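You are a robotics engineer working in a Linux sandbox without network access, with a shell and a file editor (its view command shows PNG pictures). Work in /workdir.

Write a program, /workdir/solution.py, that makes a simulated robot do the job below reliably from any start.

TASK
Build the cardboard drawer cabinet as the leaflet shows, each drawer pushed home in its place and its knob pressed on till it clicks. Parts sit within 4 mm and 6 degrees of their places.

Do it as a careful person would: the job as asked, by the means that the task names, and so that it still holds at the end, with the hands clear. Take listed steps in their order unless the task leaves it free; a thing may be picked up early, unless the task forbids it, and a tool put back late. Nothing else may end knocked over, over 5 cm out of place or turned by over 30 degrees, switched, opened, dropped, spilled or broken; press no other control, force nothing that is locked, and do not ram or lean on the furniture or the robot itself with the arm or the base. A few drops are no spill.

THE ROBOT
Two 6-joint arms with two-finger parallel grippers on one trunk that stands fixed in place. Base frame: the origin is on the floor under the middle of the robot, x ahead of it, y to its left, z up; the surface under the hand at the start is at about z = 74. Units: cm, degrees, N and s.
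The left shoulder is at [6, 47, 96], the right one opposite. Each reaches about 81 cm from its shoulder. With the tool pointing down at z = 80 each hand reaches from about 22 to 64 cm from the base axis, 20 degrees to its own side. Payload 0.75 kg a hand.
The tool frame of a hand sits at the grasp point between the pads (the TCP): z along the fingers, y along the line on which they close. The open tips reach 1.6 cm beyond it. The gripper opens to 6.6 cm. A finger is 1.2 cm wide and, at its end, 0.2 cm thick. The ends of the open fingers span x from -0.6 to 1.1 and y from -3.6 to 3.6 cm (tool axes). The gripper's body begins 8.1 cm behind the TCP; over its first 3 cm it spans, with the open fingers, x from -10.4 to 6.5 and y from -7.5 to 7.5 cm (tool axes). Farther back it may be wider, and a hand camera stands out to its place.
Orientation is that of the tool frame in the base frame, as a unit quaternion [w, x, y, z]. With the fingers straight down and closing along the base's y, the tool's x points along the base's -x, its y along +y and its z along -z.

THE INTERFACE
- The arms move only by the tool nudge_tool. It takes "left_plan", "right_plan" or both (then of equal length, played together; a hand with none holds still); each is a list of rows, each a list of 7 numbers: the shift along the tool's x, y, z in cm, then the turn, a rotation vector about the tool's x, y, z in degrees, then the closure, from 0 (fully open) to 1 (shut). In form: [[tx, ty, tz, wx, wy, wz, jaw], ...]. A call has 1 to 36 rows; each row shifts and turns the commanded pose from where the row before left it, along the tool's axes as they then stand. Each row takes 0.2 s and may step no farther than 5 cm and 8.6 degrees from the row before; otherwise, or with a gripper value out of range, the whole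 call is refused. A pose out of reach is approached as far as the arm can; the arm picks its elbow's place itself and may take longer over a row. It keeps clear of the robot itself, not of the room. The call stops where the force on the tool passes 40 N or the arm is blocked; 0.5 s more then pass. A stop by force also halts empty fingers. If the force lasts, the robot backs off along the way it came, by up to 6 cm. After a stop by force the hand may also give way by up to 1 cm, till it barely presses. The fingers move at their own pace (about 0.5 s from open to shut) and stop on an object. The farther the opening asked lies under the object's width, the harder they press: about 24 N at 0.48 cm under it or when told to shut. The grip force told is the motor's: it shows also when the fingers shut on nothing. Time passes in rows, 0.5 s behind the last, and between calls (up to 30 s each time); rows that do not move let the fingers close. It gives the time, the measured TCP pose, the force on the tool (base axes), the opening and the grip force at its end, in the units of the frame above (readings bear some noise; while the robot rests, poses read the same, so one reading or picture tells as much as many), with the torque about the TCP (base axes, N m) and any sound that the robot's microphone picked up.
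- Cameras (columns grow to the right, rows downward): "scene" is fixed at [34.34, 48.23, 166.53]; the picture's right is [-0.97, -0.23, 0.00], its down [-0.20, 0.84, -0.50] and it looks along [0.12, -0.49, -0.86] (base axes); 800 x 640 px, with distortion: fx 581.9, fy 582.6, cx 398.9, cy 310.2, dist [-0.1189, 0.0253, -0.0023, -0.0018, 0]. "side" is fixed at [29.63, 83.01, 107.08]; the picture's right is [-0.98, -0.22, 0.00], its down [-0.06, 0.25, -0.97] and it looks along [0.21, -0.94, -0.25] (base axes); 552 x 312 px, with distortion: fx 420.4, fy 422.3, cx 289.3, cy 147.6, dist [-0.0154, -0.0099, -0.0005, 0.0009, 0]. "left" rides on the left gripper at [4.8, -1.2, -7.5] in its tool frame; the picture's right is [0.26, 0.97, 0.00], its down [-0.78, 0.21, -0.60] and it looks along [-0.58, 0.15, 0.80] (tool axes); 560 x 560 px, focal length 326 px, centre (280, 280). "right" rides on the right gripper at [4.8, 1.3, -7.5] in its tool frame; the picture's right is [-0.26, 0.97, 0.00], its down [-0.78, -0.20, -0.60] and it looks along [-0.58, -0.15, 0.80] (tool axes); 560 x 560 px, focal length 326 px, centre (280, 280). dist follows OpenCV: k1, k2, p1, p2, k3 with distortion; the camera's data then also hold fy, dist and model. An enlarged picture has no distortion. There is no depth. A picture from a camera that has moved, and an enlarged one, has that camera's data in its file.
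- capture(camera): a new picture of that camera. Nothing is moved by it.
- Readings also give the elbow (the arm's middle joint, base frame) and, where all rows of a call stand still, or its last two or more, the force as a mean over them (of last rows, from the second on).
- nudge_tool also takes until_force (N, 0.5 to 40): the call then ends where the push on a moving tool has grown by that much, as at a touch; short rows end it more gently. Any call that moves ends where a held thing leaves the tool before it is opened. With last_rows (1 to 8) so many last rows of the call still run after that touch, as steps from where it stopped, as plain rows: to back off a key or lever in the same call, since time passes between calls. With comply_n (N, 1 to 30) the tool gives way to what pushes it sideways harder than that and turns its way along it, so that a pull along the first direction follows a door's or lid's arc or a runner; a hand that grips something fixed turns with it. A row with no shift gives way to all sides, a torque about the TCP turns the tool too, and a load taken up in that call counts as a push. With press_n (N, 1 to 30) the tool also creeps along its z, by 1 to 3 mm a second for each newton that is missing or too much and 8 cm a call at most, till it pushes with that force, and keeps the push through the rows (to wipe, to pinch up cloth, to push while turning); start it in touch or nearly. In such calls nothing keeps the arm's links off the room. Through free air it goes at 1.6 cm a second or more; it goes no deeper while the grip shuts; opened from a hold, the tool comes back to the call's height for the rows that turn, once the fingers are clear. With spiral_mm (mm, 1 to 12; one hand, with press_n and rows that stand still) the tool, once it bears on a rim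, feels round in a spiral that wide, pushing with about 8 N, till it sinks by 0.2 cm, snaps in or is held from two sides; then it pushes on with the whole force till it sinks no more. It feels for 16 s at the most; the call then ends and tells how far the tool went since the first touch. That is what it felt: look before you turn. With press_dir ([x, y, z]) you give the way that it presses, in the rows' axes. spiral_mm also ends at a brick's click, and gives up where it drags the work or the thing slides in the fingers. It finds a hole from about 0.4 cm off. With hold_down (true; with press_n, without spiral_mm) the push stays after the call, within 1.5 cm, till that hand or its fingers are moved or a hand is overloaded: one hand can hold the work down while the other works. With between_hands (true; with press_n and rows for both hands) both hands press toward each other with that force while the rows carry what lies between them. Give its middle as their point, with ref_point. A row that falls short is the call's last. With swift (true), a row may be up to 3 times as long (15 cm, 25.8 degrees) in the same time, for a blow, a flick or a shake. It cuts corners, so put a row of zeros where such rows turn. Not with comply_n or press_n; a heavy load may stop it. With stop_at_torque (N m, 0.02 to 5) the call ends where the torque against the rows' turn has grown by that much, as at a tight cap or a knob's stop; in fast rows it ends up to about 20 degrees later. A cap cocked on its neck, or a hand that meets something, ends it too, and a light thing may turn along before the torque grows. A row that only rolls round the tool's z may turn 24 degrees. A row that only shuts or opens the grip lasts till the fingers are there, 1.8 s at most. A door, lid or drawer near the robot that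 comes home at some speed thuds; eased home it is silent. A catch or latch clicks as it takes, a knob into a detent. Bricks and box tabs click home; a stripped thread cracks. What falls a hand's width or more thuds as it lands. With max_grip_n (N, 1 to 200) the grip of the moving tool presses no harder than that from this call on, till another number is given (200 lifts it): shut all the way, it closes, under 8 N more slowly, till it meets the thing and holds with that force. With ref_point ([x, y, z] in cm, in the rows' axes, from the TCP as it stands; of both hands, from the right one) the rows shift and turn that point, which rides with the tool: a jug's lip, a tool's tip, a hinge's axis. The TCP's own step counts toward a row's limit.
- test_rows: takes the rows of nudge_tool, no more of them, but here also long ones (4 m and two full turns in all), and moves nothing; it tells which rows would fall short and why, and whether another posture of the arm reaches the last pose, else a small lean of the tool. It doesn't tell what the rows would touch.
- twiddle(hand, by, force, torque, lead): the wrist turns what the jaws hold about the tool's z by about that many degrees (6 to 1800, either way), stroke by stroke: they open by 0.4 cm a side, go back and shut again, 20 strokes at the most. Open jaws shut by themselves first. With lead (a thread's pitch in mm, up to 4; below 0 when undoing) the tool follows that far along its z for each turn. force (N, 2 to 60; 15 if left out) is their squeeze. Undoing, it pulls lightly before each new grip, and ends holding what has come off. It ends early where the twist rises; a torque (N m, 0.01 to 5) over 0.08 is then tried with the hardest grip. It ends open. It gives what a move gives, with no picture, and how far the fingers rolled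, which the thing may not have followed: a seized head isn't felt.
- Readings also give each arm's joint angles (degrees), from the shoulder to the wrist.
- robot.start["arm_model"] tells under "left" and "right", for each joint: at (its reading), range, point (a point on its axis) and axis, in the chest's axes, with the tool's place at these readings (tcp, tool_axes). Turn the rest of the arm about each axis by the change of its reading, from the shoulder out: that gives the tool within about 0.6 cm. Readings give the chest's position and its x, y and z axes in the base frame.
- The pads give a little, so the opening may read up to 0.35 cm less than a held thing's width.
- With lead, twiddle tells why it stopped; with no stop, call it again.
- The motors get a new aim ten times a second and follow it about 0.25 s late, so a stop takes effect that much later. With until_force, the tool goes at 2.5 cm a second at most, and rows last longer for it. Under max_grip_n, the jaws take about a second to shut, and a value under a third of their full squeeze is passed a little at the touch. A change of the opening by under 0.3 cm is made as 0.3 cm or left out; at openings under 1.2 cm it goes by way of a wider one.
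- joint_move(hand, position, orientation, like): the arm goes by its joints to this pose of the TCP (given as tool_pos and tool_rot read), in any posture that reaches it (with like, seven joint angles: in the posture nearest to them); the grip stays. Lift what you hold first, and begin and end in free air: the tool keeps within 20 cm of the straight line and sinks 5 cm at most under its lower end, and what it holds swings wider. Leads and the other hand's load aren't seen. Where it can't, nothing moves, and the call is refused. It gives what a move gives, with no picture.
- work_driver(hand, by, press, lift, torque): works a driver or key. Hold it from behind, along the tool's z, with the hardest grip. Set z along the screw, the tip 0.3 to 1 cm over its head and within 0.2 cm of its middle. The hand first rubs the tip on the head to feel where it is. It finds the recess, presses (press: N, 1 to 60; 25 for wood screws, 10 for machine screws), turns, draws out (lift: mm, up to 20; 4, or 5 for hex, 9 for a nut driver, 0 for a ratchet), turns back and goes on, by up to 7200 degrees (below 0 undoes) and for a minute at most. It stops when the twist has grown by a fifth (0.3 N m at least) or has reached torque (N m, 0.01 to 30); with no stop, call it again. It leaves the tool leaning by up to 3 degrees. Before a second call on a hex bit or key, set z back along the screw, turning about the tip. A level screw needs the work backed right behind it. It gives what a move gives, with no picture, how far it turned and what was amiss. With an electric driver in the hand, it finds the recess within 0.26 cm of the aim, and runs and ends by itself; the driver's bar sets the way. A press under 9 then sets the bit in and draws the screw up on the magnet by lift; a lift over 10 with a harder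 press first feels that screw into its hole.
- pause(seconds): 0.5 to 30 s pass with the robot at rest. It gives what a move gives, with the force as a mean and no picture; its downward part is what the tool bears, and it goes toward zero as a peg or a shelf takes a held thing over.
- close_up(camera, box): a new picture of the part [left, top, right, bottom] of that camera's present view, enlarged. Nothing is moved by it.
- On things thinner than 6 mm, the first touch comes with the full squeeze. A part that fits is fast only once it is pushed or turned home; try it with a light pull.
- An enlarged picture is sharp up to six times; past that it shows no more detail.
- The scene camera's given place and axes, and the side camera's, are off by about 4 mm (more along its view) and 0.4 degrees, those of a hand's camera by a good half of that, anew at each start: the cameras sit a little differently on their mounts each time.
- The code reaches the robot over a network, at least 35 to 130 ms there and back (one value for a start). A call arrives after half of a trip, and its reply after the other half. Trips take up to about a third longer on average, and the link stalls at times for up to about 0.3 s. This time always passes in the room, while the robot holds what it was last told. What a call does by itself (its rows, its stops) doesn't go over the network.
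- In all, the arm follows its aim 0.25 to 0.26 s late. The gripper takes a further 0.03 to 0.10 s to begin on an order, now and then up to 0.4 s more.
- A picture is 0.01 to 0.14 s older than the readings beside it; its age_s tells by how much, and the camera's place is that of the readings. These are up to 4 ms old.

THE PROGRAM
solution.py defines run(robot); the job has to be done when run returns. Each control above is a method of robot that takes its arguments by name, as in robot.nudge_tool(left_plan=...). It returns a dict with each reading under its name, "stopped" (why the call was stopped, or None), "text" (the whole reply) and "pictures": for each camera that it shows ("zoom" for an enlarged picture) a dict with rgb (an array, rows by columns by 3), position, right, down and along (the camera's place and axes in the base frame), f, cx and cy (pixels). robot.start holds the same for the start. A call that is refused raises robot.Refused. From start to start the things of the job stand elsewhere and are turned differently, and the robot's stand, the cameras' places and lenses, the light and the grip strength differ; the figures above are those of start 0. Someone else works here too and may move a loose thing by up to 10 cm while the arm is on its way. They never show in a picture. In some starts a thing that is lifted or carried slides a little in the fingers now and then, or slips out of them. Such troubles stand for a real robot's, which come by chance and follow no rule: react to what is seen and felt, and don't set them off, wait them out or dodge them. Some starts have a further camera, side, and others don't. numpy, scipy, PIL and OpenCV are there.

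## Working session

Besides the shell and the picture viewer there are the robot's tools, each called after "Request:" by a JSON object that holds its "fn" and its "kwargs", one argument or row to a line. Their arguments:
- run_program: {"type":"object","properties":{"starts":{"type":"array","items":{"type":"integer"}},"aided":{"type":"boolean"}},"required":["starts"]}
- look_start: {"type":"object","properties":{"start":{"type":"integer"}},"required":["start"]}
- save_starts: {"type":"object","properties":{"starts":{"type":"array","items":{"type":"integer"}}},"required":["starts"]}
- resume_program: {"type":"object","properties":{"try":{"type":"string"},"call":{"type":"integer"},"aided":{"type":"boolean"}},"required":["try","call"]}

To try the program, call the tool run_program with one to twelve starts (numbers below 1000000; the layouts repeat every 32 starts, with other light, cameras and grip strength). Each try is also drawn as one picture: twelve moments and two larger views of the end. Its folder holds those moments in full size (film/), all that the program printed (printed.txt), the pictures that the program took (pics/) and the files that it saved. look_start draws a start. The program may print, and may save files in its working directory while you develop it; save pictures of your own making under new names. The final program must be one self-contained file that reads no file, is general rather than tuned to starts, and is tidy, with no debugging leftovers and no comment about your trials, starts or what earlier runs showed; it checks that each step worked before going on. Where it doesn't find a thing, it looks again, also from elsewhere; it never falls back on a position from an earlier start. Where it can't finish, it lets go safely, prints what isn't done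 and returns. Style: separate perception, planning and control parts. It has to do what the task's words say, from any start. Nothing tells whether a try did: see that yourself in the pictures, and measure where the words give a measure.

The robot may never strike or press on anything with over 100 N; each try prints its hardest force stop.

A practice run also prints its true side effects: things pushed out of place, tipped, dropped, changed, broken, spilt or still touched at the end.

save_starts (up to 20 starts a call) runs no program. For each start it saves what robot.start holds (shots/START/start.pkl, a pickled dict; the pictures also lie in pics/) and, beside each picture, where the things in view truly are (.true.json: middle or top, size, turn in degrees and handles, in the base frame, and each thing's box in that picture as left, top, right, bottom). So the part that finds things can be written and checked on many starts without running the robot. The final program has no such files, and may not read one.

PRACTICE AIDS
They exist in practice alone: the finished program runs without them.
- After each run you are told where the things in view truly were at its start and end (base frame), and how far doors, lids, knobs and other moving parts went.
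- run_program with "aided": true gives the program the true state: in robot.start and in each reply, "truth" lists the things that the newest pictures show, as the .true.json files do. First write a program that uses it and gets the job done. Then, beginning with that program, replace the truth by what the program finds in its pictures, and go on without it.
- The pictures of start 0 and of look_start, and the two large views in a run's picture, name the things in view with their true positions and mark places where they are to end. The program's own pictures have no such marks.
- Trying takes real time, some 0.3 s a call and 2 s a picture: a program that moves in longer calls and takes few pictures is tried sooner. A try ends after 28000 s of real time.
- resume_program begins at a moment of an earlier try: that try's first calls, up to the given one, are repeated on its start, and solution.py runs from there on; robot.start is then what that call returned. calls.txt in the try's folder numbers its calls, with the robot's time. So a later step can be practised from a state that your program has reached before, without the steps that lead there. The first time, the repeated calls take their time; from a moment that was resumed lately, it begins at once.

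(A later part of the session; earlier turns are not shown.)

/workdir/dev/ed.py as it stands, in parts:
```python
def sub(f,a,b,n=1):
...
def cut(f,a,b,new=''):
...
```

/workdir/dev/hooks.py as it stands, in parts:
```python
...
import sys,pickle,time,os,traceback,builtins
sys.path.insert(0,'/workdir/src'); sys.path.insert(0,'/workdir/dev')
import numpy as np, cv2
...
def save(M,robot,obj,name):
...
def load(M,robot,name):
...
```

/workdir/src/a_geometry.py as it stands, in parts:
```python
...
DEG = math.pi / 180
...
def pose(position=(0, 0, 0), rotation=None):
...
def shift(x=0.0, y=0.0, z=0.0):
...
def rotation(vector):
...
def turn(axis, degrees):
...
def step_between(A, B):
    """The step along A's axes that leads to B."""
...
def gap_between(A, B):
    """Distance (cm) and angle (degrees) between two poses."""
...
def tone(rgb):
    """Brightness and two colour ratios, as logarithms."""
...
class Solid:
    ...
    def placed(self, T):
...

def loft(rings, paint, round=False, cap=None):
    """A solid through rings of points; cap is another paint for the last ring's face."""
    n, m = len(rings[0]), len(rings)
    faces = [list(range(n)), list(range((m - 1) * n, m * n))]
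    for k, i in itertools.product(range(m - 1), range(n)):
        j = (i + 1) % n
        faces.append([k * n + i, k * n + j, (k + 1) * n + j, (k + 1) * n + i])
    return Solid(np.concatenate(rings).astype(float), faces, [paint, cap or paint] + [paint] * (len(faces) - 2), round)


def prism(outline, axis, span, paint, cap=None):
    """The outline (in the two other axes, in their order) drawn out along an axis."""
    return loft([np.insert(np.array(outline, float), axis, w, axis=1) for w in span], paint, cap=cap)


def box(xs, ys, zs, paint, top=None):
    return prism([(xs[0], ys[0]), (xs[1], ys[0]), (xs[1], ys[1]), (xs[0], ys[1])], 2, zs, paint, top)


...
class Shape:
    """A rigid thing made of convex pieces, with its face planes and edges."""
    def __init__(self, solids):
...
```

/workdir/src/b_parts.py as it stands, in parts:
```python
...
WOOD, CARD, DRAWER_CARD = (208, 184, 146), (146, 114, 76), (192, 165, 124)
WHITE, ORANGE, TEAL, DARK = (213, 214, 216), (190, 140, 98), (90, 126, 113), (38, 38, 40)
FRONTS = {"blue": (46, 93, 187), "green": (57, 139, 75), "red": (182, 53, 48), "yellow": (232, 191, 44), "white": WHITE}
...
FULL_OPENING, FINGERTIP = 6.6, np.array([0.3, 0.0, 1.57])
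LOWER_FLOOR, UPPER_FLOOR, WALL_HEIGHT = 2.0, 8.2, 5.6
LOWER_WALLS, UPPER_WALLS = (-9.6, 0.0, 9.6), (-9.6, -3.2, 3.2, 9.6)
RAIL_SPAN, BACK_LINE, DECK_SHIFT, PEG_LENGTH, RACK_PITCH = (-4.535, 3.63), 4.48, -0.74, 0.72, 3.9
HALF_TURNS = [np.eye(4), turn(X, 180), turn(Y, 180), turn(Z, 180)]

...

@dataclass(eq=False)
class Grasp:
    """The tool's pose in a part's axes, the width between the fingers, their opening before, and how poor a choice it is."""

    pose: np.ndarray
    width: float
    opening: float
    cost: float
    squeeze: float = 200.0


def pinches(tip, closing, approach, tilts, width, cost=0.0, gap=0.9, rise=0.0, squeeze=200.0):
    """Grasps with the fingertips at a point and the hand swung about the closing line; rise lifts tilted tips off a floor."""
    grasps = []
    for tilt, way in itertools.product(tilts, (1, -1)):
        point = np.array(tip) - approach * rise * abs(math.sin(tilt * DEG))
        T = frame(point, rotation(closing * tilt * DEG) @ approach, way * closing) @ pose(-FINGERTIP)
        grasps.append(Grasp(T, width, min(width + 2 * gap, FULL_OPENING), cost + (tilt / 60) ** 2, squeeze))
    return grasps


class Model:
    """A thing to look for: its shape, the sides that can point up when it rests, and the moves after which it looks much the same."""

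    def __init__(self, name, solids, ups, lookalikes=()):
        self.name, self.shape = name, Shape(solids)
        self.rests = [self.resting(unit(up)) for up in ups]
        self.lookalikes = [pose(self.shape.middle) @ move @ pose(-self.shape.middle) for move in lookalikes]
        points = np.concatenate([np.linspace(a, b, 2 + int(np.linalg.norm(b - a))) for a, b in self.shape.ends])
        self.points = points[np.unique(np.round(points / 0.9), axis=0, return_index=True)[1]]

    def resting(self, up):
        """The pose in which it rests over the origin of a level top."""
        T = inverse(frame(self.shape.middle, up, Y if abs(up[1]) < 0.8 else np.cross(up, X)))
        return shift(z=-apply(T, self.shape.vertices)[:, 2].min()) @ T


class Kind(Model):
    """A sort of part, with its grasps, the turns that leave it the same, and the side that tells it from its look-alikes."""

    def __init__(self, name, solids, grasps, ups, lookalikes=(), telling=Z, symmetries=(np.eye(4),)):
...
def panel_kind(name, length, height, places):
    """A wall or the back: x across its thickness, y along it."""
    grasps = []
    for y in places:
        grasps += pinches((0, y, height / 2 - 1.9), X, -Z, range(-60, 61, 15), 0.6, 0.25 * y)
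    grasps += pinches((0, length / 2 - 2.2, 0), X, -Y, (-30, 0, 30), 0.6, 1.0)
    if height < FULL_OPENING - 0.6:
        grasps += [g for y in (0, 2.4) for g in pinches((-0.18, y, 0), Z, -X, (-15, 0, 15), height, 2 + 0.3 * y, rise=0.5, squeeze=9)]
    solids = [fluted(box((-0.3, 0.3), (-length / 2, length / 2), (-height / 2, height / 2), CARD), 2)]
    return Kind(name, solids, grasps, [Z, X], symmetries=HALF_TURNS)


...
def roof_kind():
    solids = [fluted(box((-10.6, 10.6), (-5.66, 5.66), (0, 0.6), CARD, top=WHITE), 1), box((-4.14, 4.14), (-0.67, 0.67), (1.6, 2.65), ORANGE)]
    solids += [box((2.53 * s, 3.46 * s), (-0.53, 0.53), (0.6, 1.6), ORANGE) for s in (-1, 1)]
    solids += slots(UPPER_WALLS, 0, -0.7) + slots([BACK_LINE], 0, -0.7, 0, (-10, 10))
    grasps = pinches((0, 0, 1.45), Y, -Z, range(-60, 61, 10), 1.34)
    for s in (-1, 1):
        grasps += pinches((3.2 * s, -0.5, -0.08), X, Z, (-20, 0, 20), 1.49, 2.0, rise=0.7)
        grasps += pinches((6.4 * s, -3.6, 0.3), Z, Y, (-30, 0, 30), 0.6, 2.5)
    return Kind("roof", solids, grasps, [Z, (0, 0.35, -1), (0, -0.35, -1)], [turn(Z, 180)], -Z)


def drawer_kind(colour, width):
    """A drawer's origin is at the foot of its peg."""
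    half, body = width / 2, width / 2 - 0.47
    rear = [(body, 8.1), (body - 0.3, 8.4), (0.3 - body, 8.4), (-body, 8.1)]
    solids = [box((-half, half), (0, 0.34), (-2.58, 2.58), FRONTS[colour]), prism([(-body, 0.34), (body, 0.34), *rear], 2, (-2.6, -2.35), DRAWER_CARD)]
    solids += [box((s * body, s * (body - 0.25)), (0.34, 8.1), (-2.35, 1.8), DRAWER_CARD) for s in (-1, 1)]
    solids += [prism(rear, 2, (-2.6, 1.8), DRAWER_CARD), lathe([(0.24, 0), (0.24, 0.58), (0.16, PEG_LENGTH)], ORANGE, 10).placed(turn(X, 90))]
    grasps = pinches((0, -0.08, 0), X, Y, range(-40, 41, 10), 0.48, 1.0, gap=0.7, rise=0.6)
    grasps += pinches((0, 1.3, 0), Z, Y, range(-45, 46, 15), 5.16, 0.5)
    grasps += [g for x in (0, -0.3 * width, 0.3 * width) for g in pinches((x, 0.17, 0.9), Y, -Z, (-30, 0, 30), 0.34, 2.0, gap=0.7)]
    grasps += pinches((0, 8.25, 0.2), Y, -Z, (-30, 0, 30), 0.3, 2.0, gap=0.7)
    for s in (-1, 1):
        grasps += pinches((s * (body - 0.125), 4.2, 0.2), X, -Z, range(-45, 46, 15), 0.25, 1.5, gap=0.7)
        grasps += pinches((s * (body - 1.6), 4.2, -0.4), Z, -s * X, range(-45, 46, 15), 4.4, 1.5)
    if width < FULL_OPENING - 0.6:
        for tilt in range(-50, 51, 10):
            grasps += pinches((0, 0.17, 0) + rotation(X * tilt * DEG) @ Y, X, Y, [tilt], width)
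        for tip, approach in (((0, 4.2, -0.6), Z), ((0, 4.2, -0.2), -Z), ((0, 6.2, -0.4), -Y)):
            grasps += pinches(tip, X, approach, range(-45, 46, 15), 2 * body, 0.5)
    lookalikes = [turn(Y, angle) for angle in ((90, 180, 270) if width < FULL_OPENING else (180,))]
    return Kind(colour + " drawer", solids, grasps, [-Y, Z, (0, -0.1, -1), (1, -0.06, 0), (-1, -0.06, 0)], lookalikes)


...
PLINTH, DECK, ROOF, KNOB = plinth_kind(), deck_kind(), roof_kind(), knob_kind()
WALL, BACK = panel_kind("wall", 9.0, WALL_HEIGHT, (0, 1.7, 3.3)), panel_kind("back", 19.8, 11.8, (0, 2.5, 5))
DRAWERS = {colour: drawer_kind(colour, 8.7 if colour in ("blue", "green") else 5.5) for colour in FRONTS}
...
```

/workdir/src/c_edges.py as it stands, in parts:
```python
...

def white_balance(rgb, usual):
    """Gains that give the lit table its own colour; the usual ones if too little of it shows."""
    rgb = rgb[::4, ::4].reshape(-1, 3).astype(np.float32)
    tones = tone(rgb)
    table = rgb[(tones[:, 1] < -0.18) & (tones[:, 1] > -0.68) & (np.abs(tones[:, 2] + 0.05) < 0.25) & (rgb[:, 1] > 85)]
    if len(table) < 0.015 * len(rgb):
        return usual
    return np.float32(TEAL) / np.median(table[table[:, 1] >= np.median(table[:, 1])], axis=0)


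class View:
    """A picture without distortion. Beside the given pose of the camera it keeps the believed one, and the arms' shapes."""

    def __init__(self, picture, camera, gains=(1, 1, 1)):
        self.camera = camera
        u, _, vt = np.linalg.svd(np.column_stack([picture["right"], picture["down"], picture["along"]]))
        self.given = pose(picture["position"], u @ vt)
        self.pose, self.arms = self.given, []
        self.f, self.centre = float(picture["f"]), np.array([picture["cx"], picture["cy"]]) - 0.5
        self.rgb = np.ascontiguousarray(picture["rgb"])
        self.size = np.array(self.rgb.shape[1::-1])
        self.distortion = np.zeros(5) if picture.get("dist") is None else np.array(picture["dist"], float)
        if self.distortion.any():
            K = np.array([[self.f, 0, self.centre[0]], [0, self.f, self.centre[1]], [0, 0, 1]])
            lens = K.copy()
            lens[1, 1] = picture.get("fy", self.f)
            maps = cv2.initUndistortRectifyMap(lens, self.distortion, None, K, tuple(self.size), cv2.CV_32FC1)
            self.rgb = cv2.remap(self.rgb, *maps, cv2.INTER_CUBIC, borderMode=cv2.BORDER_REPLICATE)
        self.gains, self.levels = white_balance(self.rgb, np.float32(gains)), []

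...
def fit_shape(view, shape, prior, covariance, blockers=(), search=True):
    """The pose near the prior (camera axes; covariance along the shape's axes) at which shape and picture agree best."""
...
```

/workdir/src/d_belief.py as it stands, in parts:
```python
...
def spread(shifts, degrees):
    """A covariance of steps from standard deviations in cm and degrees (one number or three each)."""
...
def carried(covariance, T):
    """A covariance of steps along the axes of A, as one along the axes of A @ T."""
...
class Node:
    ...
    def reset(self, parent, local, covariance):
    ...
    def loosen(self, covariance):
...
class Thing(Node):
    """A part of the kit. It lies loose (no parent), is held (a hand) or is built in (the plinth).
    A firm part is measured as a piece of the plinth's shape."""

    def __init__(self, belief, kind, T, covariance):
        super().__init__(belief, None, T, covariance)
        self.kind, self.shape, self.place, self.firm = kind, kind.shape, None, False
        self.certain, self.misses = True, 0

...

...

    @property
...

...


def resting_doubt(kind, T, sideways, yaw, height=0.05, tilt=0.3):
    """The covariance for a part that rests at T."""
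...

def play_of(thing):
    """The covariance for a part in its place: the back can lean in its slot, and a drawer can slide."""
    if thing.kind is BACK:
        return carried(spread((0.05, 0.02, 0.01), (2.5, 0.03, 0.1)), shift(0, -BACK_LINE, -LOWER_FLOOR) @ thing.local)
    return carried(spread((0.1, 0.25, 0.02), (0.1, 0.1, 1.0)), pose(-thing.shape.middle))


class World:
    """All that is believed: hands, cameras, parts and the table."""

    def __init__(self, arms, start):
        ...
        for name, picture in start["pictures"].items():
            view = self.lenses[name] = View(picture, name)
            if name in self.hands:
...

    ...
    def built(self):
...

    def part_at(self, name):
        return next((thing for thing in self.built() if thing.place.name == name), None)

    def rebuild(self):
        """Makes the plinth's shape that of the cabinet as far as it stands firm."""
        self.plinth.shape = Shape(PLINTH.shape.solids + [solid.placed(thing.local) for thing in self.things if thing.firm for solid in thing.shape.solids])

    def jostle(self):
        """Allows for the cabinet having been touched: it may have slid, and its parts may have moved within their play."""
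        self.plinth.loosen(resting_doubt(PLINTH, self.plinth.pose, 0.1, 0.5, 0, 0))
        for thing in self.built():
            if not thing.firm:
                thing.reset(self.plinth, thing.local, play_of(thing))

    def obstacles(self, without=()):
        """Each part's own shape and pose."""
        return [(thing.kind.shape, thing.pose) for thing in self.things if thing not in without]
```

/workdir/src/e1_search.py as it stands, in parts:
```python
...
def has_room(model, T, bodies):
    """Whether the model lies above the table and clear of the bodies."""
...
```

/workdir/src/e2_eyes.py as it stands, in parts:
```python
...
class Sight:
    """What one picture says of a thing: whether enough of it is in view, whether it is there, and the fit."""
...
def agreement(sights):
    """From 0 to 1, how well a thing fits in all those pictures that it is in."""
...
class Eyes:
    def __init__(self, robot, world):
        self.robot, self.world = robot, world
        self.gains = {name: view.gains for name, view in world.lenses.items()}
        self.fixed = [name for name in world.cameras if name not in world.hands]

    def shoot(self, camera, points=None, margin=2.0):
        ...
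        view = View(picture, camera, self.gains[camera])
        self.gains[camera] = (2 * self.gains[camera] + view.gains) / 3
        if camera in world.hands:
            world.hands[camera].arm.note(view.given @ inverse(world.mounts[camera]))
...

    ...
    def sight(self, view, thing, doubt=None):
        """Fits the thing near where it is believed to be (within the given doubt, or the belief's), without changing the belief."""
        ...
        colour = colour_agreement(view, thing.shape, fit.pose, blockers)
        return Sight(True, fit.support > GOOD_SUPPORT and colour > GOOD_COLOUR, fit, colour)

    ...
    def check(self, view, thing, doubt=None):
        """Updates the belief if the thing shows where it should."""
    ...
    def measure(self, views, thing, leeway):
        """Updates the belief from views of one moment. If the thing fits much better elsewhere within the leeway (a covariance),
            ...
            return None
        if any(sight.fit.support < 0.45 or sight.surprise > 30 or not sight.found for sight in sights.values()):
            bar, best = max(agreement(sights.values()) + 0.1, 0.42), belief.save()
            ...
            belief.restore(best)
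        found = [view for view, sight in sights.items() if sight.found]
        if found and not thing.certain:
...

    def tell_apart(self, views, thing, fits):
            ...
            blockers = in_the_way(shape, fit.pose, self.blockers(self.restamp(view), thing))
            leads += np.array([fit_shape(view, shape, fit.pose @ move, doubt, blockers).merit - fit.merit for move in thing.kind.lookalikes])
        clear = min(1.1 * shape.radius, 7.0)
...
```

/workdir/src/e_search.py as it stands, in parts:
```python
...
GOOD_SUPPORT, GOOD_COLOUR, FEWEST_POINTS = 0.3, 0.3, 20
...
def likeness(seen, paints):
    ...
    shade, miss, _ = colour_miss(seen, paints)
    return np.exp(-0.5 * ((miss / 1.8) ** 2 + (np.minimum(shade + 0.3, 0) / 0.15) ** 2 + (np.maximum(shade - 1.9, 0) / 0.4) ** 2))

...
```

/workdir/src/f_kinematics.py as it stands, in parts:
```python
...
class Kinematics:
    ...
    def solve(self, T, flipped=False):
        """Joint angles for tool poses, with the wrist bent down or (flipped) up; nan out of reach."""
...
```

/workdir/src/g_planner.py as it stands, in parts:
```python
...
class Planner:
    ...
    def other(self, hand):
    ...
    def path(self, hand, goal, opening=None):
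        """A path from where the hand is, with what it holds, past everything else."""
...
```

```bash
cd /workdir; cp -r src src_014; cat > /tmp/e1.py <<'E'
import sys; sys.path.insert(0,'/workdir/dev')
from ed import *
# white balance
cut('c_edges.py','def white_balance','class View','''def white_balance(rgb, earlier):
    """Gains that give the lit table its own colour. A camera keeps its cast, so its earlier gains (which this adds to) decide the hue."""
    rgb = rgb[::4, ::4].reshape(-1, 3).astype(np.float32)
    tones = tone(rgb)
    table = rgb[(tones[:, 1] < -0.18) & (tones[:, 1] > -0.68) & (np.abs(tones[:, 2] + 0.05) < 0.25) & (rgb[:, 1] > 85)]
    shows_table = len(table) > 0.015 * len(rgb)
    if shows_table:
        earlier.append(np.float32(TEAL) / np.median(table[table[:, 1] >= np.median(table[:, 1])], axis=0))
    gains = np.float32(earlier or [(1, 1, 1)])
    hues = gains / gains[:, 1:2]
    hue = np.median(hues, axis=0)
    return hue * (gains[-1, 1] if shows_table and np.abs(hues[-1] - hue).max() < 0.08 else np.median(gains[:, 1]))


''')
sub('c_edges.py','def __init__(self, picture, camera, gains=(1, 1, 1)):','def __init__(self, picture, camera, earlier_gains):')
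sub('c_edges.py','white_balance(self.rgb, np.float32(gains))','white_balance(self.rgb, earlier_gains)')
sub('d_belief.py','View(picture, name)','View(picture, name, [])')
sub('e2_eyes.py','{name: view.gains for name, view in world.lenses.items()}','{name: [view.gains] for name, view in world.lenses.items()}')
sub('e2_eyes.py','''        self.gains[camera] = (2 * self.gains[camera] + view.gains) / 3
''','')
sub('e_search.py','np.minimum(shade + 0.3, 0) / 0.15','np.minimum(shade + 0.45, 0) / 0.25')

# parts
sub('b_parts.py','box((-10.6, 10.6), (-5.66, 5.66), (0, 0.6), CARD, top=WHITE), 1)','box((-10.6, 10.6), (-5.66, 5.66), (0, 0.6), CARD, ends=WHITE), 1)')
sub('a_geometry.py','''    """A solid through rings of points; cap is another paint for the last ring's face."""''','''    """A solid through rings of points; ends is another paint for the faces of the first and the last ring."""''')
sub('a_geometry.py','def loft(rings, paint, round=False, cap=None)','def loft(rings, paint, round=False, ends=None)')
sub('a_geometry.py','[paint, cap or paint] + [paint]','[ends or paint] * 2 + [paint]')
sub('a_geometry.py','def prism(outline, axis, span, paint, cap=None)','def prism(outline, axis, span, paint, ends=None)')
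sub('a_geometry.py','paint, cap=cap)','paint, ends=ends)')
sub('a_geometry.py','def box(xs, ys, zs, paint, top=None)','def box(xs, ys, zs, paint, ends=None)')
sub('a_geometry.py','2, zs, paint, top)','2, zs, paint, ends)')
cut('b_parts.py','    grasps = pinches((0, -0.08, 0), X, Y, range(-40, 41, 10), 0.48','    lookalikes = [turn(Y, angle)','''    grasps = []
    for roll in range(-60, 91, 30):
        grasps += pinches((0, -0.08, 0), rotation(Y * roll * DEG) @ X, Y, (-40, -30, -15, 0, 15, 30, 40), 0.48, abs(roll) / 150, gap=0.7, rise=0.6)
    grasps += [g for x in (0, -0.3 * width, 0.3 * width) for g in pinches((x, 0.17, 0.9), Y, -Z, (-30, 0, 30), 0.34, 2.0, gap=0.7)]
    grasps += pinches((0, 8.25, 0.2), Y, -Z, (-30, 0, 30), 0.3, 2.0, gap=0.7)
    for s in (-1, 1):
        grasps += pinches((s * (body - 0.125), 4.2, 0.2), X, -Z, range(-45, 46, 15), 0.25, 1.5, gap=0.7)
        grasps += pinches((s * (body - 1.6), 4.2, -0.4), Z, -s * X, range(-45, 46, 15), 4.4, 4.0, squeeze=GENTLY)
    if width < FULL_OPENING - 0.6:
        for tip, approach in (((0, 4.2, -0.6), Z), ((0, 4.2, -0.2), -Z), ((0, 6.2, -0.4), -Y)):
            grasps += pinches(tip, X, approach, range(-45, 46, 15), 2 * body, 4.0, squeeze=GENTLY)
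''')
sub('b_parts.py','rise=0.5, squeeze=9)','rise=0.5, squeeze=GENTLY)')
sub('b_parts.py','HALF_TURNS = [','GENTLY = 4.0\nHALF_TURNS = [')
cut('b_parts.py','@dataclass(eq=False)\nclass Place',None,'''@dataclass(eq=False)
class Place:
    """Where a part belongs, in the axes of the part that it sits on (the host; None for the plinth).
    Each entry is a way in, as shifts from that pose: where it begins, where to look, the last point in free air, and where the hand lets go."""

    name: str
    kind: Kind
    pose: np.ndarray
    entries: list
    host: "Place" = None

    @property
    def host_pose(self):
        """The host's pose on the plinth."""
        return np.eye(4) if self.host is None else self.host.host_pose @ self.host.pose


def leaflet():
    """The places in the order of the leaflet's steps."""
    def walls(level, xs, floor, host):
        entry = [(0, -2.5, 7.0), (0, -0.6, 2.8), (0, -0.08, 1.6), (0, -0.08, 0)]
        return [Place(f"{level} wall {n + 1}", WALL, shift(x, -0.42, floor + WALL_HEIGHT / 2), [entry], host) for n, x in enumerate(xs)]

    def drawer(colour, x, floor, host):
        entries = [[(0, -11.5, 2.5), (0, -10.4, 0.55), (0, -9.5, 0.45), (0, -short, 0.03)] for short in (2.8, 3.9)]
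        return Place(colour + " drawer", DRAWERS[colour], shift(x, RAIL_SPAN[0] - 0.34, floor + 2.6), entries, host)

    back = Place("back", BACK, shift(0, BACK_LINE, LOWER_FLOOR + 5.9) @ turn(Z, 90), [[(0, 0, 5.5), (0, 0, 3.0), (0, 0, 1.8), (0, 0, 0)]])
    deck = Place("deck", DECK, shift(z=UPPER_FLOOR - 0.6), [[(0, -3.0, 5.0), (0, -0.7, 2.3), (0, -0.03, 1.1), (0, -0.03, 0)]])
    roof = Place("roof", ROOF, shift(z=UPPER_FLOOR + WALL_HEIGHT), [[(0, 0, 4.5), (0, 0, 2.3), (0, 0, 1.1), (0, -0.05, 0)]])
    drawers = [drawer(colour, x, LOWER_FLOOR, None) for colour, x in (("blue", -4.8), ("green", 4.8))]
    drawers += [drawer(colour, x, 0.6, deck) for colour, x in (("red", -6.4), ("yellow", 0), ("white", 6.4))]
    entry = [(0, -5.0, 1.0), (0, -2.2, 0), (0, -PEG_LENGTH - 0.35, 0), (0, 0, 0)]
    knobs = [Place(colour + " knob", KNOB, turn(X, 90), [entry], host) for colour, host in zip(FRONTS, drawers)]
    return [back, *walls("lower", LOWER_WALLS, LOWER_FLOOR, None), deck, *walls("upper", UPPER_WALLS, 0.6, deck), roof, *drawers, *knobs]


LEAFLET = leaflet()
PUSHES = pinches((0, 0, 0), X, Y, range(-60, 61, 10), 2.8, gap=0, rise=0.55)
HOLDS = [g for x in (-6.5, 0, 6.5) for closing in (X, Y) for g in pinches((x, -3.2, 0.6), closing, -Z, range(-40, 41, 10), 0.0, 0.1 * abs(x), gap=0, rise=0.5)]
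''')

# belief
sub('d_belief.py','''    """A part of the kit. It lies loose (no parent), is held (a hand) or is built in (the plinth).
    A firm part is measured as a piece of the plinth's shape."""''','''    """A part of the kit. It lies loose (no parent), is held (a hand) or is built in (the part that it sits on).
    A firm part is measured as a piece of its parent's shape."""''')
cut('d_belief.py','def play_of','class World','''def play_of(thing):
    """The covariance for a part in its place: the back can lean in its slot, and the others can slide."""
    if thing.kind is BACK:
        return carried(spread((0.05, 0.02, 0.01), (2.5, 0.03, 0.1)), shift(0, -BACK_LINE, -LOWER_FLOOR) @ thing.local)
    if thing.kind in (DECK, ROOF):
        return spread((0.05, 0.2, 0.02), (0.1, 0.1, 0.2))
    return carried(spread((0.1, 0.25, 0.02), (0.1, 0.1, 1.0)), pose(-thing.shape.middle))


''')
cut('d_belief.py','    def part_at(self, name):','    def obstacles','''    def part_at(self, name):
        return next((thing for thing in self.built() if thing.place.name == name), None)

    def host_of(self, place):
        return self.plinth if place.host is None else self.part_at(place.host.name)

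    def rebuild(self):
        """Gives each part the shape that it makes with the firm parts on it."""
        for host in self.things:
            firm = [solid.placed(thing.local) for thing in self.things if thing.firm and thing.parent is host for solid in thing.shape.solids]
            host.shape = Shape(host.kind.shape.solids + firm) if firm else host.kind.shape

    def jostle(self, things):
        """Allows for the cabinet having been touched: it may have slid, and these parts of it may have moved within their play."""
        self.plinth.loosen(resting_doubt(PLINTH, self.plinth.pose, 0.1, 0.5, 0, 0))
        for thing in things:
            thing.reset(thing.parent, thing.local, play_of(thing))

''')

# eyes
cut('e2_eyes.py','        if any(sight.fit.support < 0.45','        found = [view for view','''        if agreement(sights.values()) < 0.43 or any(sight.surprise > 30 or not sight.found for sight in sights.values()):
            bar, best, believed = max(agreement(sights.values()) + 0.1, 0.42), belief.save(), thing.local
            twins = [(other.shape, other.pose) for other in self.world.things if other.kind is thing.kind and other is not thing]
            for first in sorted(sights, key=lambda view: sights[view].fit.support - 0.001 * sights[view].fit.count)[:2]:
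                belief.restore(before)
                thing.loosen(leeway)
                allowed = belief.covariance[thing.columns, thing.columns] + spread(0.05, 0.3)
                again = {view: self.check(view, thing) for view in sorted(sights, key=lambda view: view is not first)}
                again[first] = self.sight(first, thing) if len(again) > 1 else again[first]
                step = step_between(believed, thing.local)
                if agreement(again.values()) > bar + 0.006 * min(step @ np.linalg.solve(allowed, step), 30) and has_room(thing.kind, thing.pose, twins):
                    bar, best, sights = agreement(again.values()), belief.save(), again
            belief.restore(best)
''')
sub('e2_eyes.py','''        return Sight(True, fit.support > GOOD_SUPPORT and colour > GOOD_COLOUR, fit, colour)''','''        return Sight(True, fit.support > GOOD_SUPPORT and (colour > GOOD_COLOUR or fit.count * (fit.support - GOOD_SUPPORT) > 25), fit, colour)''')
sub('e2_eyes.py','''            leads += np.array([fit_shape(view, shape, fit.pose @ move, doubt, blockers).merit - fit.merit for move in thing.kind.lookalikes])''','''            merits = np.array([fit_shape(view, shape, fit.pose @ move, doubt, blockers).merit for move in [np.eye(4), *thing.kind.lookalikes]])
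            leads += merits[1:] - merits[0]''')
E
python /tmp/e1.py; cat > dev/rm.py <<'E'
"""replay a saved measure: rm.py run file"""
import sys,glob,json; sys.path.insert(0,'/workdir/dev'); sys.path.insert(0,'/workdir/src')
import hooks, l_job as M, numpy as np, cv2
def restore(run,f):
    f=glob.glob('/workdir/runs/%s/m/%s*'%(run,f))[0]
    eyes,views,thing,lw=hooks.load(M,None,f)
    for v in views:
        p=glob.glob('/workdir/runs/%s/pics/%03d_*.png'%(run,v.call))[0]; v.rgb=np.ascontiguousarray(cv2.imread(p)[:,:,::-1])
    return eyes,views,thing,lw
E
cat > /tmp/t.py <<'E'
import sys; sys.path.insert(0,'/workdir/dev')
from rm import *
for run,f in (('014_start12','164_plinth'),('014_start12','167_plinth'),('014_start0','191_roof'),('014_start0','193_roof')):
    eyes,views,thing,lw=restore(run,f)
    if 'roof' in f: thing.shape=M.ROOF.shape
    for v in views:
        s=eyes.sight(v,thing); print(f,v.camera,'%.2f %d c%.2f'%(s.fit.support,s.fit.count,s.colour),s.found)
    a=thing.local.copy(); print(eyes.measure(views,thing,lw),thing.certain,M.gap_between(a,thing.local))
E
OMP_NUM_THREADS=1 python /tmp/t.py
```

```text
164_plinth right 0.07 275 c0.36 FalseTraceback (most recent call last):
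  File "/tmp/t.py", line 7, in <module>
    s=eyes.sight(v,thing); print(f,v.camera,'%.2f %d c%.2f'%(s.fit.support,s.fit.count,s.colour),s.found)
  File "/workdir/src/e2_eyes.py", line 90, in sight
    colour = colour_agreement(view, thing.shape, fit.pose, blockers)
  File "/workdir/src/e_search.py", line 99, in colour_agreement
    agreement = likeness(view.level(0)[tuple(pixels[shows].astype(int).T[::-1])], paints)
                         ~~~~~~~~~~~~~^^^^^^^^^^^^^^^^^^^^^^^^^^^^^^^^^^^^^^^^^^
IndexError: index 572 is out of bounds for axis 0 with size 560
```

```bash
cd /workdir; ls; wc -l src/*.py; cat dev/hooks.py; cat solution.py
```

```text
dev
mont.py
pics
rect_leaf.py
runs
shots
solution.py
src
src_014
start0
v
   233 src/a_geometry.py
   257 src/b_parts.py
   279 src/c_edges.py
   255 src/d_belief.py
   261 src/e1_search.py
   175 src/e2_eyes.py
   101 src/e_search.py
    90 src/f_kinematics.py
    56 src/g2_site.py
   415 src/g_planner.py
   136 src/h_control.py
    89 src/i_motion.py
   109 src/j_scout.py
   143 src/k2_fitting.py
   103 src/k_skills.py
   107 src/l_job.py
  2809 total
"""development only: logging, overlays, checkpoints"""
import sys,pickle,time,os,traceback,builtins
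sys.path.insert(0,'/workdir/src'); sys.path.insert(0,'/workdir/dev')
import numpy as np, cv2
np.set_printoptions(linewidth=200,suppress=True,precision=2)
LOG=None
S={'n':0,'truth':None,'t':0,'calls':0}
def log(*a):
    print(*a,file=LOG or sys.stdout,flush=True)
def overlay(M,view,items,name,scale=1.3):
    im=np.clip(view.rgb*view.gains,0,255)[:,:,::-1]; im=(255*(im/255.)**.7).astype(np.uint8)
    scale=scale if view.size[0]<700 else 1
    im=cv2.resize(im,None,fx=scale,fy=scale,interpolation=cv2.INTER_CUBIC)
    for k,(o,col) in enumerate(items):
        for p in (o+.5)*scale-.5: cv2.circle(im,(int(p[0]*16),int(p[1]*16)),12,col,-1,cv2.LINE_AA,4)
    cv2.imwrite(name,im,[cv2.IMWRITE_JPEG_QUALITY,88])
def registry(M,robot):
    R={'robot':robot}
    for k in [M.PLINTH,M.DECK,M.ROOF,M.KNOB,M.WALL,M.BACK,*M.DRAWERS.values()]:
        R[k.name]=k; R[k.name+'/shape']=k.shape
    for p in M.LEAFLET: R['place/'+p.name]=p
    return R
def save(M,robot,obj,name):
    ids={id(v):k for k,v in registry(M,robot).items()}
    class P(pickle.Pickler):
        def persistent_id(s,o): return ids.get(id(o))
        def reducer_override(s,o):
            if isinstance(o,M.View):
                d=dict(o.__dict__); d['levels']=[]; d.pop('pic',None); d.pop('items',None)
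                if not S.get('images'): d['rgb']=None
                return object.__new__,(M.View,),d
            return NotImplemented
    with open(name,'wb') as f: P(f).dump(obj)
def load(M,robot,name):
    R=registry(M,robot)
    class U(pickle.Unpickler):
        def persistent_load(s,k): return R[k]
    with open(name,'rb') as f: return U(f).load()
def describe(route):
    if route is None: return 'NONE'
    def g(s):
        T=s.hand.arm.kinematics.tool(s.angles[1]); return '%s w%.2f tilt%d c%.1f%s'%(s.hand.side[0],s.grasp.width,np.degrees(np.arccos(-T[2,2])),s.cost,'F' if s.angles[1,4]<0 else '')
    return ' | '.join(st.action+' '+','.join(g(s) for s in st.strokes)+(str(st.strokes[0].part[:3,3].round()) if st.action in('hand over','put down') else '') for st in route)
def truth_report(M):
    tr=S['truth'] or []; pl=[t for t in tr if 'plinth' in t['name']]
    if not pl: return
    B=M.flat_pose(*pl[0]['centre'][:2],74,pl[0]['yaw']); out=[]
    for t in tr:
        p=M.apply(M.inverse(B),t['centre'])
        if t is not pl[0] and abs(p[0])<11.5 and abs(p[1])<9: out.append('%s%s y%.0f t%.0f'%(t['name'].replace('cabinet ','').replace(' drawer','').split()[-1],p.round(1),(t['yaw']-pl[0]['yaw']+90)%180-90,t['tilt']))
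    log('  TRUTH plinth',pl[0]['centre'],pl[0]['yaw'],'; '.join(out))
def install(M,robot):
    global LOG
    LOG=open('log.txt','a'); os.makedirs('o',exist_ok=True); S['truth']=robot.start.get('truth'); S['t0']=time.time()
    shoot,sight,accept,send,settle=M.Eyes.shoot,M.Eyes.sight,M.Eyes.accept,M.Arm.send,M.Arm.settle
    for nm in ('capture','close_up','nudge_tool','pause','twiddle','test_rows','joint_move'):
        def wrap(f):
            def g(**k):
                r=f(**k); S['calls']+=1
                if r.get('pictures'): S['truth']=r.get('truth'); S['pic']=list(r['pictures'].values())[0]
                return r
            return g
        setattr(robot,nm,wrap(getattr(robot,nm)))
    def shoot2(self,camera,*a,**k):
        v=shoot(self,camera,*a,**k)
        if v is not None: S['n']+=1; v.n=S['n']; v.items=[]; v.pic=S['pic']; v.call=S['calls']; overlay(M,v,[],'o/%03d.jpg'%v.n)
        return v
    def sight2(self,view,thing,*a,**k):
        T0,sl=self.world.belief.relative(self.world.cameras[view.camera],thing); D=self.world.belief.doubt(sl)
        t=time.time(); s=sight(self,view,thing,*a,**k); d=M.step_between(T0@M.pose(thing.shape.middle),s.fit.pose@M.pose(thing.shape.middle))
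        name=thing.place.name if thing.place else thing.kind.name
        if s.in_view or not thing.loose: log('   #%d %s %s%s%s s%.2f n%d c%.2f'%(view.n,view.camera,name,'(held)' if isinstance(thing.parent,M.Hand) else '',' wide' if a and a[0] is not None else '',s.fit.support,s.fit.count,s.colour),'ok' if s.found else 'NO' if s.in_view else '--',d[:3],(d[3:]/M.DEG).round(1))
        if s.in_view:
            bl=M.in_the_way(thing.shape,T0,self.blockers(view,thing))
            view.items.append((M.outline_of(view,thing.shape,s.fit.pose,bl,count=1000,spacing=4).pixels,(255,0,255) if s.found else (0,0,255)))
            overlay(M,view,view.items,'o/%03d.jpg'%view.n)
            if S.get('keep'): pickle.dump(dict(pic=view.pic,camera=view.camera,gains=view.gains,pose=view.pose,solids=[x.__dict__ for x in thing.shape.solids],T=T0,D=D,bl=[([x.__dict__ for x in b.solids],T) for b,T in bl],name=name),open('o/%03d_%s.pkl'%(view.n,name.replace(' ','_')),'wb'))
        return s
    def accept2(self,*a,**k):
        s=accept(self,*a,**k)
        if s>25: log('      surprise %.0f'%s)
        return s
    def send2(self,poses,**k):
        q0=self.q; r=send(self,poses,**k); S['t']=r['time_s']
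        if S.get('q') is not None: print(S['calls'],self.side,'err0',(q0-S['q'])/M.DEG,'err',(self.q-S['q'])/M.DEG,'cmd',(self.command-S['q'])/M.DEG,'sense',self.sense.round(),file=open('settle.txt','a'))
        extra=[l for l in r['text'].split('\n') if l and not l.startswith(('time_s','left_','right_','left joints','right joints','chest'))]
        if r['stopped'] or extra: log('   t=%.0f'%r['time_s'],self.side,'STOP' if r['stopped'] else '',r['stopped'] or '',' | '.join(extra)[:300])
        return r
    def settle2(self,q,point,*a,**k):
        S['q']=q; c=S['calls']; m0=np.linalg.norm(M.apply(self.kinematics.tool(q),point)-M.apply(self.kinematics.tool(self.q),point)); m=settle(self,q,point,*a,**k)
        S['q']=None; log('    settle %.2f -> %.2f in %d'%(m0,m,S['calls']-c)); return m
    M.Eyes.shoot,M.Eyes.sight,M.Eyes.accept,M.Arm.send,M.Arm.settle=shoot2,sight2,accept2,send2,settle2
    def trace(cls,name,after=None,indent=' '):
        f=getattr(cls,name,None)
        if f is None: return
        def g(self,*a,**k):
            log('%s%s'%(indent,name),*[x.name if hasattr(x,'name') else x.side if hasattr(x,'side') else x.kind.name if hasattr(x,'kind') else '' for x in a],'t=%.0f call=%d real=%.0f'%(S['t'],S['calls'],time.time()-S['t0']))
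            r=f(self,*a,**k)
            if after: after(self,r,*a)
            return r
        setattr(cls,name,g)
    for n in ('pick','hand_over','put_down','fit','tell_direction','push_home','press_on','brace'): trace(M.Skills,n)
    trace(M.Skills,'post_watcher',lambda s,r,*a:log('    watcher',r,s.world.cameras[r[0]].pose[:3,3].round()),'  ')
    for n in ('hunt','visit','calibrate'): trace(M.Scout,n)
    trace(M.Skills,'close_on',lambda s,r,h,t,g:log('    shut %.2f of %.2f off'%(h.arm.opening,g.width),(t.local@g.pose)[:3,3]),'  ')
    trace(M.Skills,'inspect',lambda s,r,t,*a:log('    built at',t.local[:3,3]),'  ')
    measure=M.Eyes.measure
    def measure2(self,views,thing,leeway):
        S['m']=S.get('m',0)+1
        if views: save(M,robot,(self,views,thing,leeway),'m/%03d_%s_%d.pkl'%(views[0].n,thing.kind.name.replace(' ','_'),S['m']))
        return measure(self,views,thing,leeway)
    M.Eyes.measure=measure2; os.makedirs('m',exist_ok=True)
    route=M.Planner.route
    def route2(self,*a,**k):
        t=time.time(); r=route(self,*a,**k); log('  route',describe(r),'%.1fs'%(time.time()-t)); return r
    M.Planner.route=route2
    adopt=M.Eyes.adopt
    def adopt2(self,kind,T,cov,margin,views):
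        log('  found',kind.name,M.apply(T,kind.shape.middle).round(1),'margin %.0f'%margin); return adopt(self,kind,T,cov,margin,views)
    M.Eyes.adopt=adopt2
    init=M.Setback.__init__
    def init2(self,*a): log('!! SETBACK',*a,'t=%.0f call=%d'%(S['t'],S['calls'])); init(self,*a)
    M.Setback.__init__=init2
    persist=M.Job.persist
    def persist2(self,task,*a):
        name=a[0].name if a and hasattr(a[0],'name') else task.__name__
        if name in S.get('stop',()): raise StopIteration
        log('==',name,'t=%.0f call=%d real=%.0f'%(S['t'],S['calls'],time.time()-S['t0']))
        save(M,robot,(self,S['calls'],S['n']),'ck_%s.pkl'%name.replace(' ','_'))
        try: return persist(self,task,*a)
        finally: truth_report(M)
    M.Job.persist=persist2
    return S
def run(M,robot,resume=None,stop=(),keep=False,then=None):
    install(M,robot); S['stop']=stop; S['keep']=keep
    try:
        if resume:
            job,S['calls'],S['n']=load(M,robot,resume)
            if then: return then(job)
            if 'set_plinth' in resume: job.persist(job.set_plinth)
            job.build()
        else: M.run(robot)
    except StopIteration: pass
    except Exception: log(traceback.format_exc()); print(traceback.format_exc()[-600:])
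    log('END t=%.0f calls=%d real=%.0f'%(S['t'],S['calls'],time.time()-S['t0']))
import sys
sys.path.insert(0,'/workdir/dev'); sys.path.insert(0,'/workdir/src')
import l_job as M, hooks
def run(robot):
    hooks.run(M,robot,stop=('blue knob',))
```

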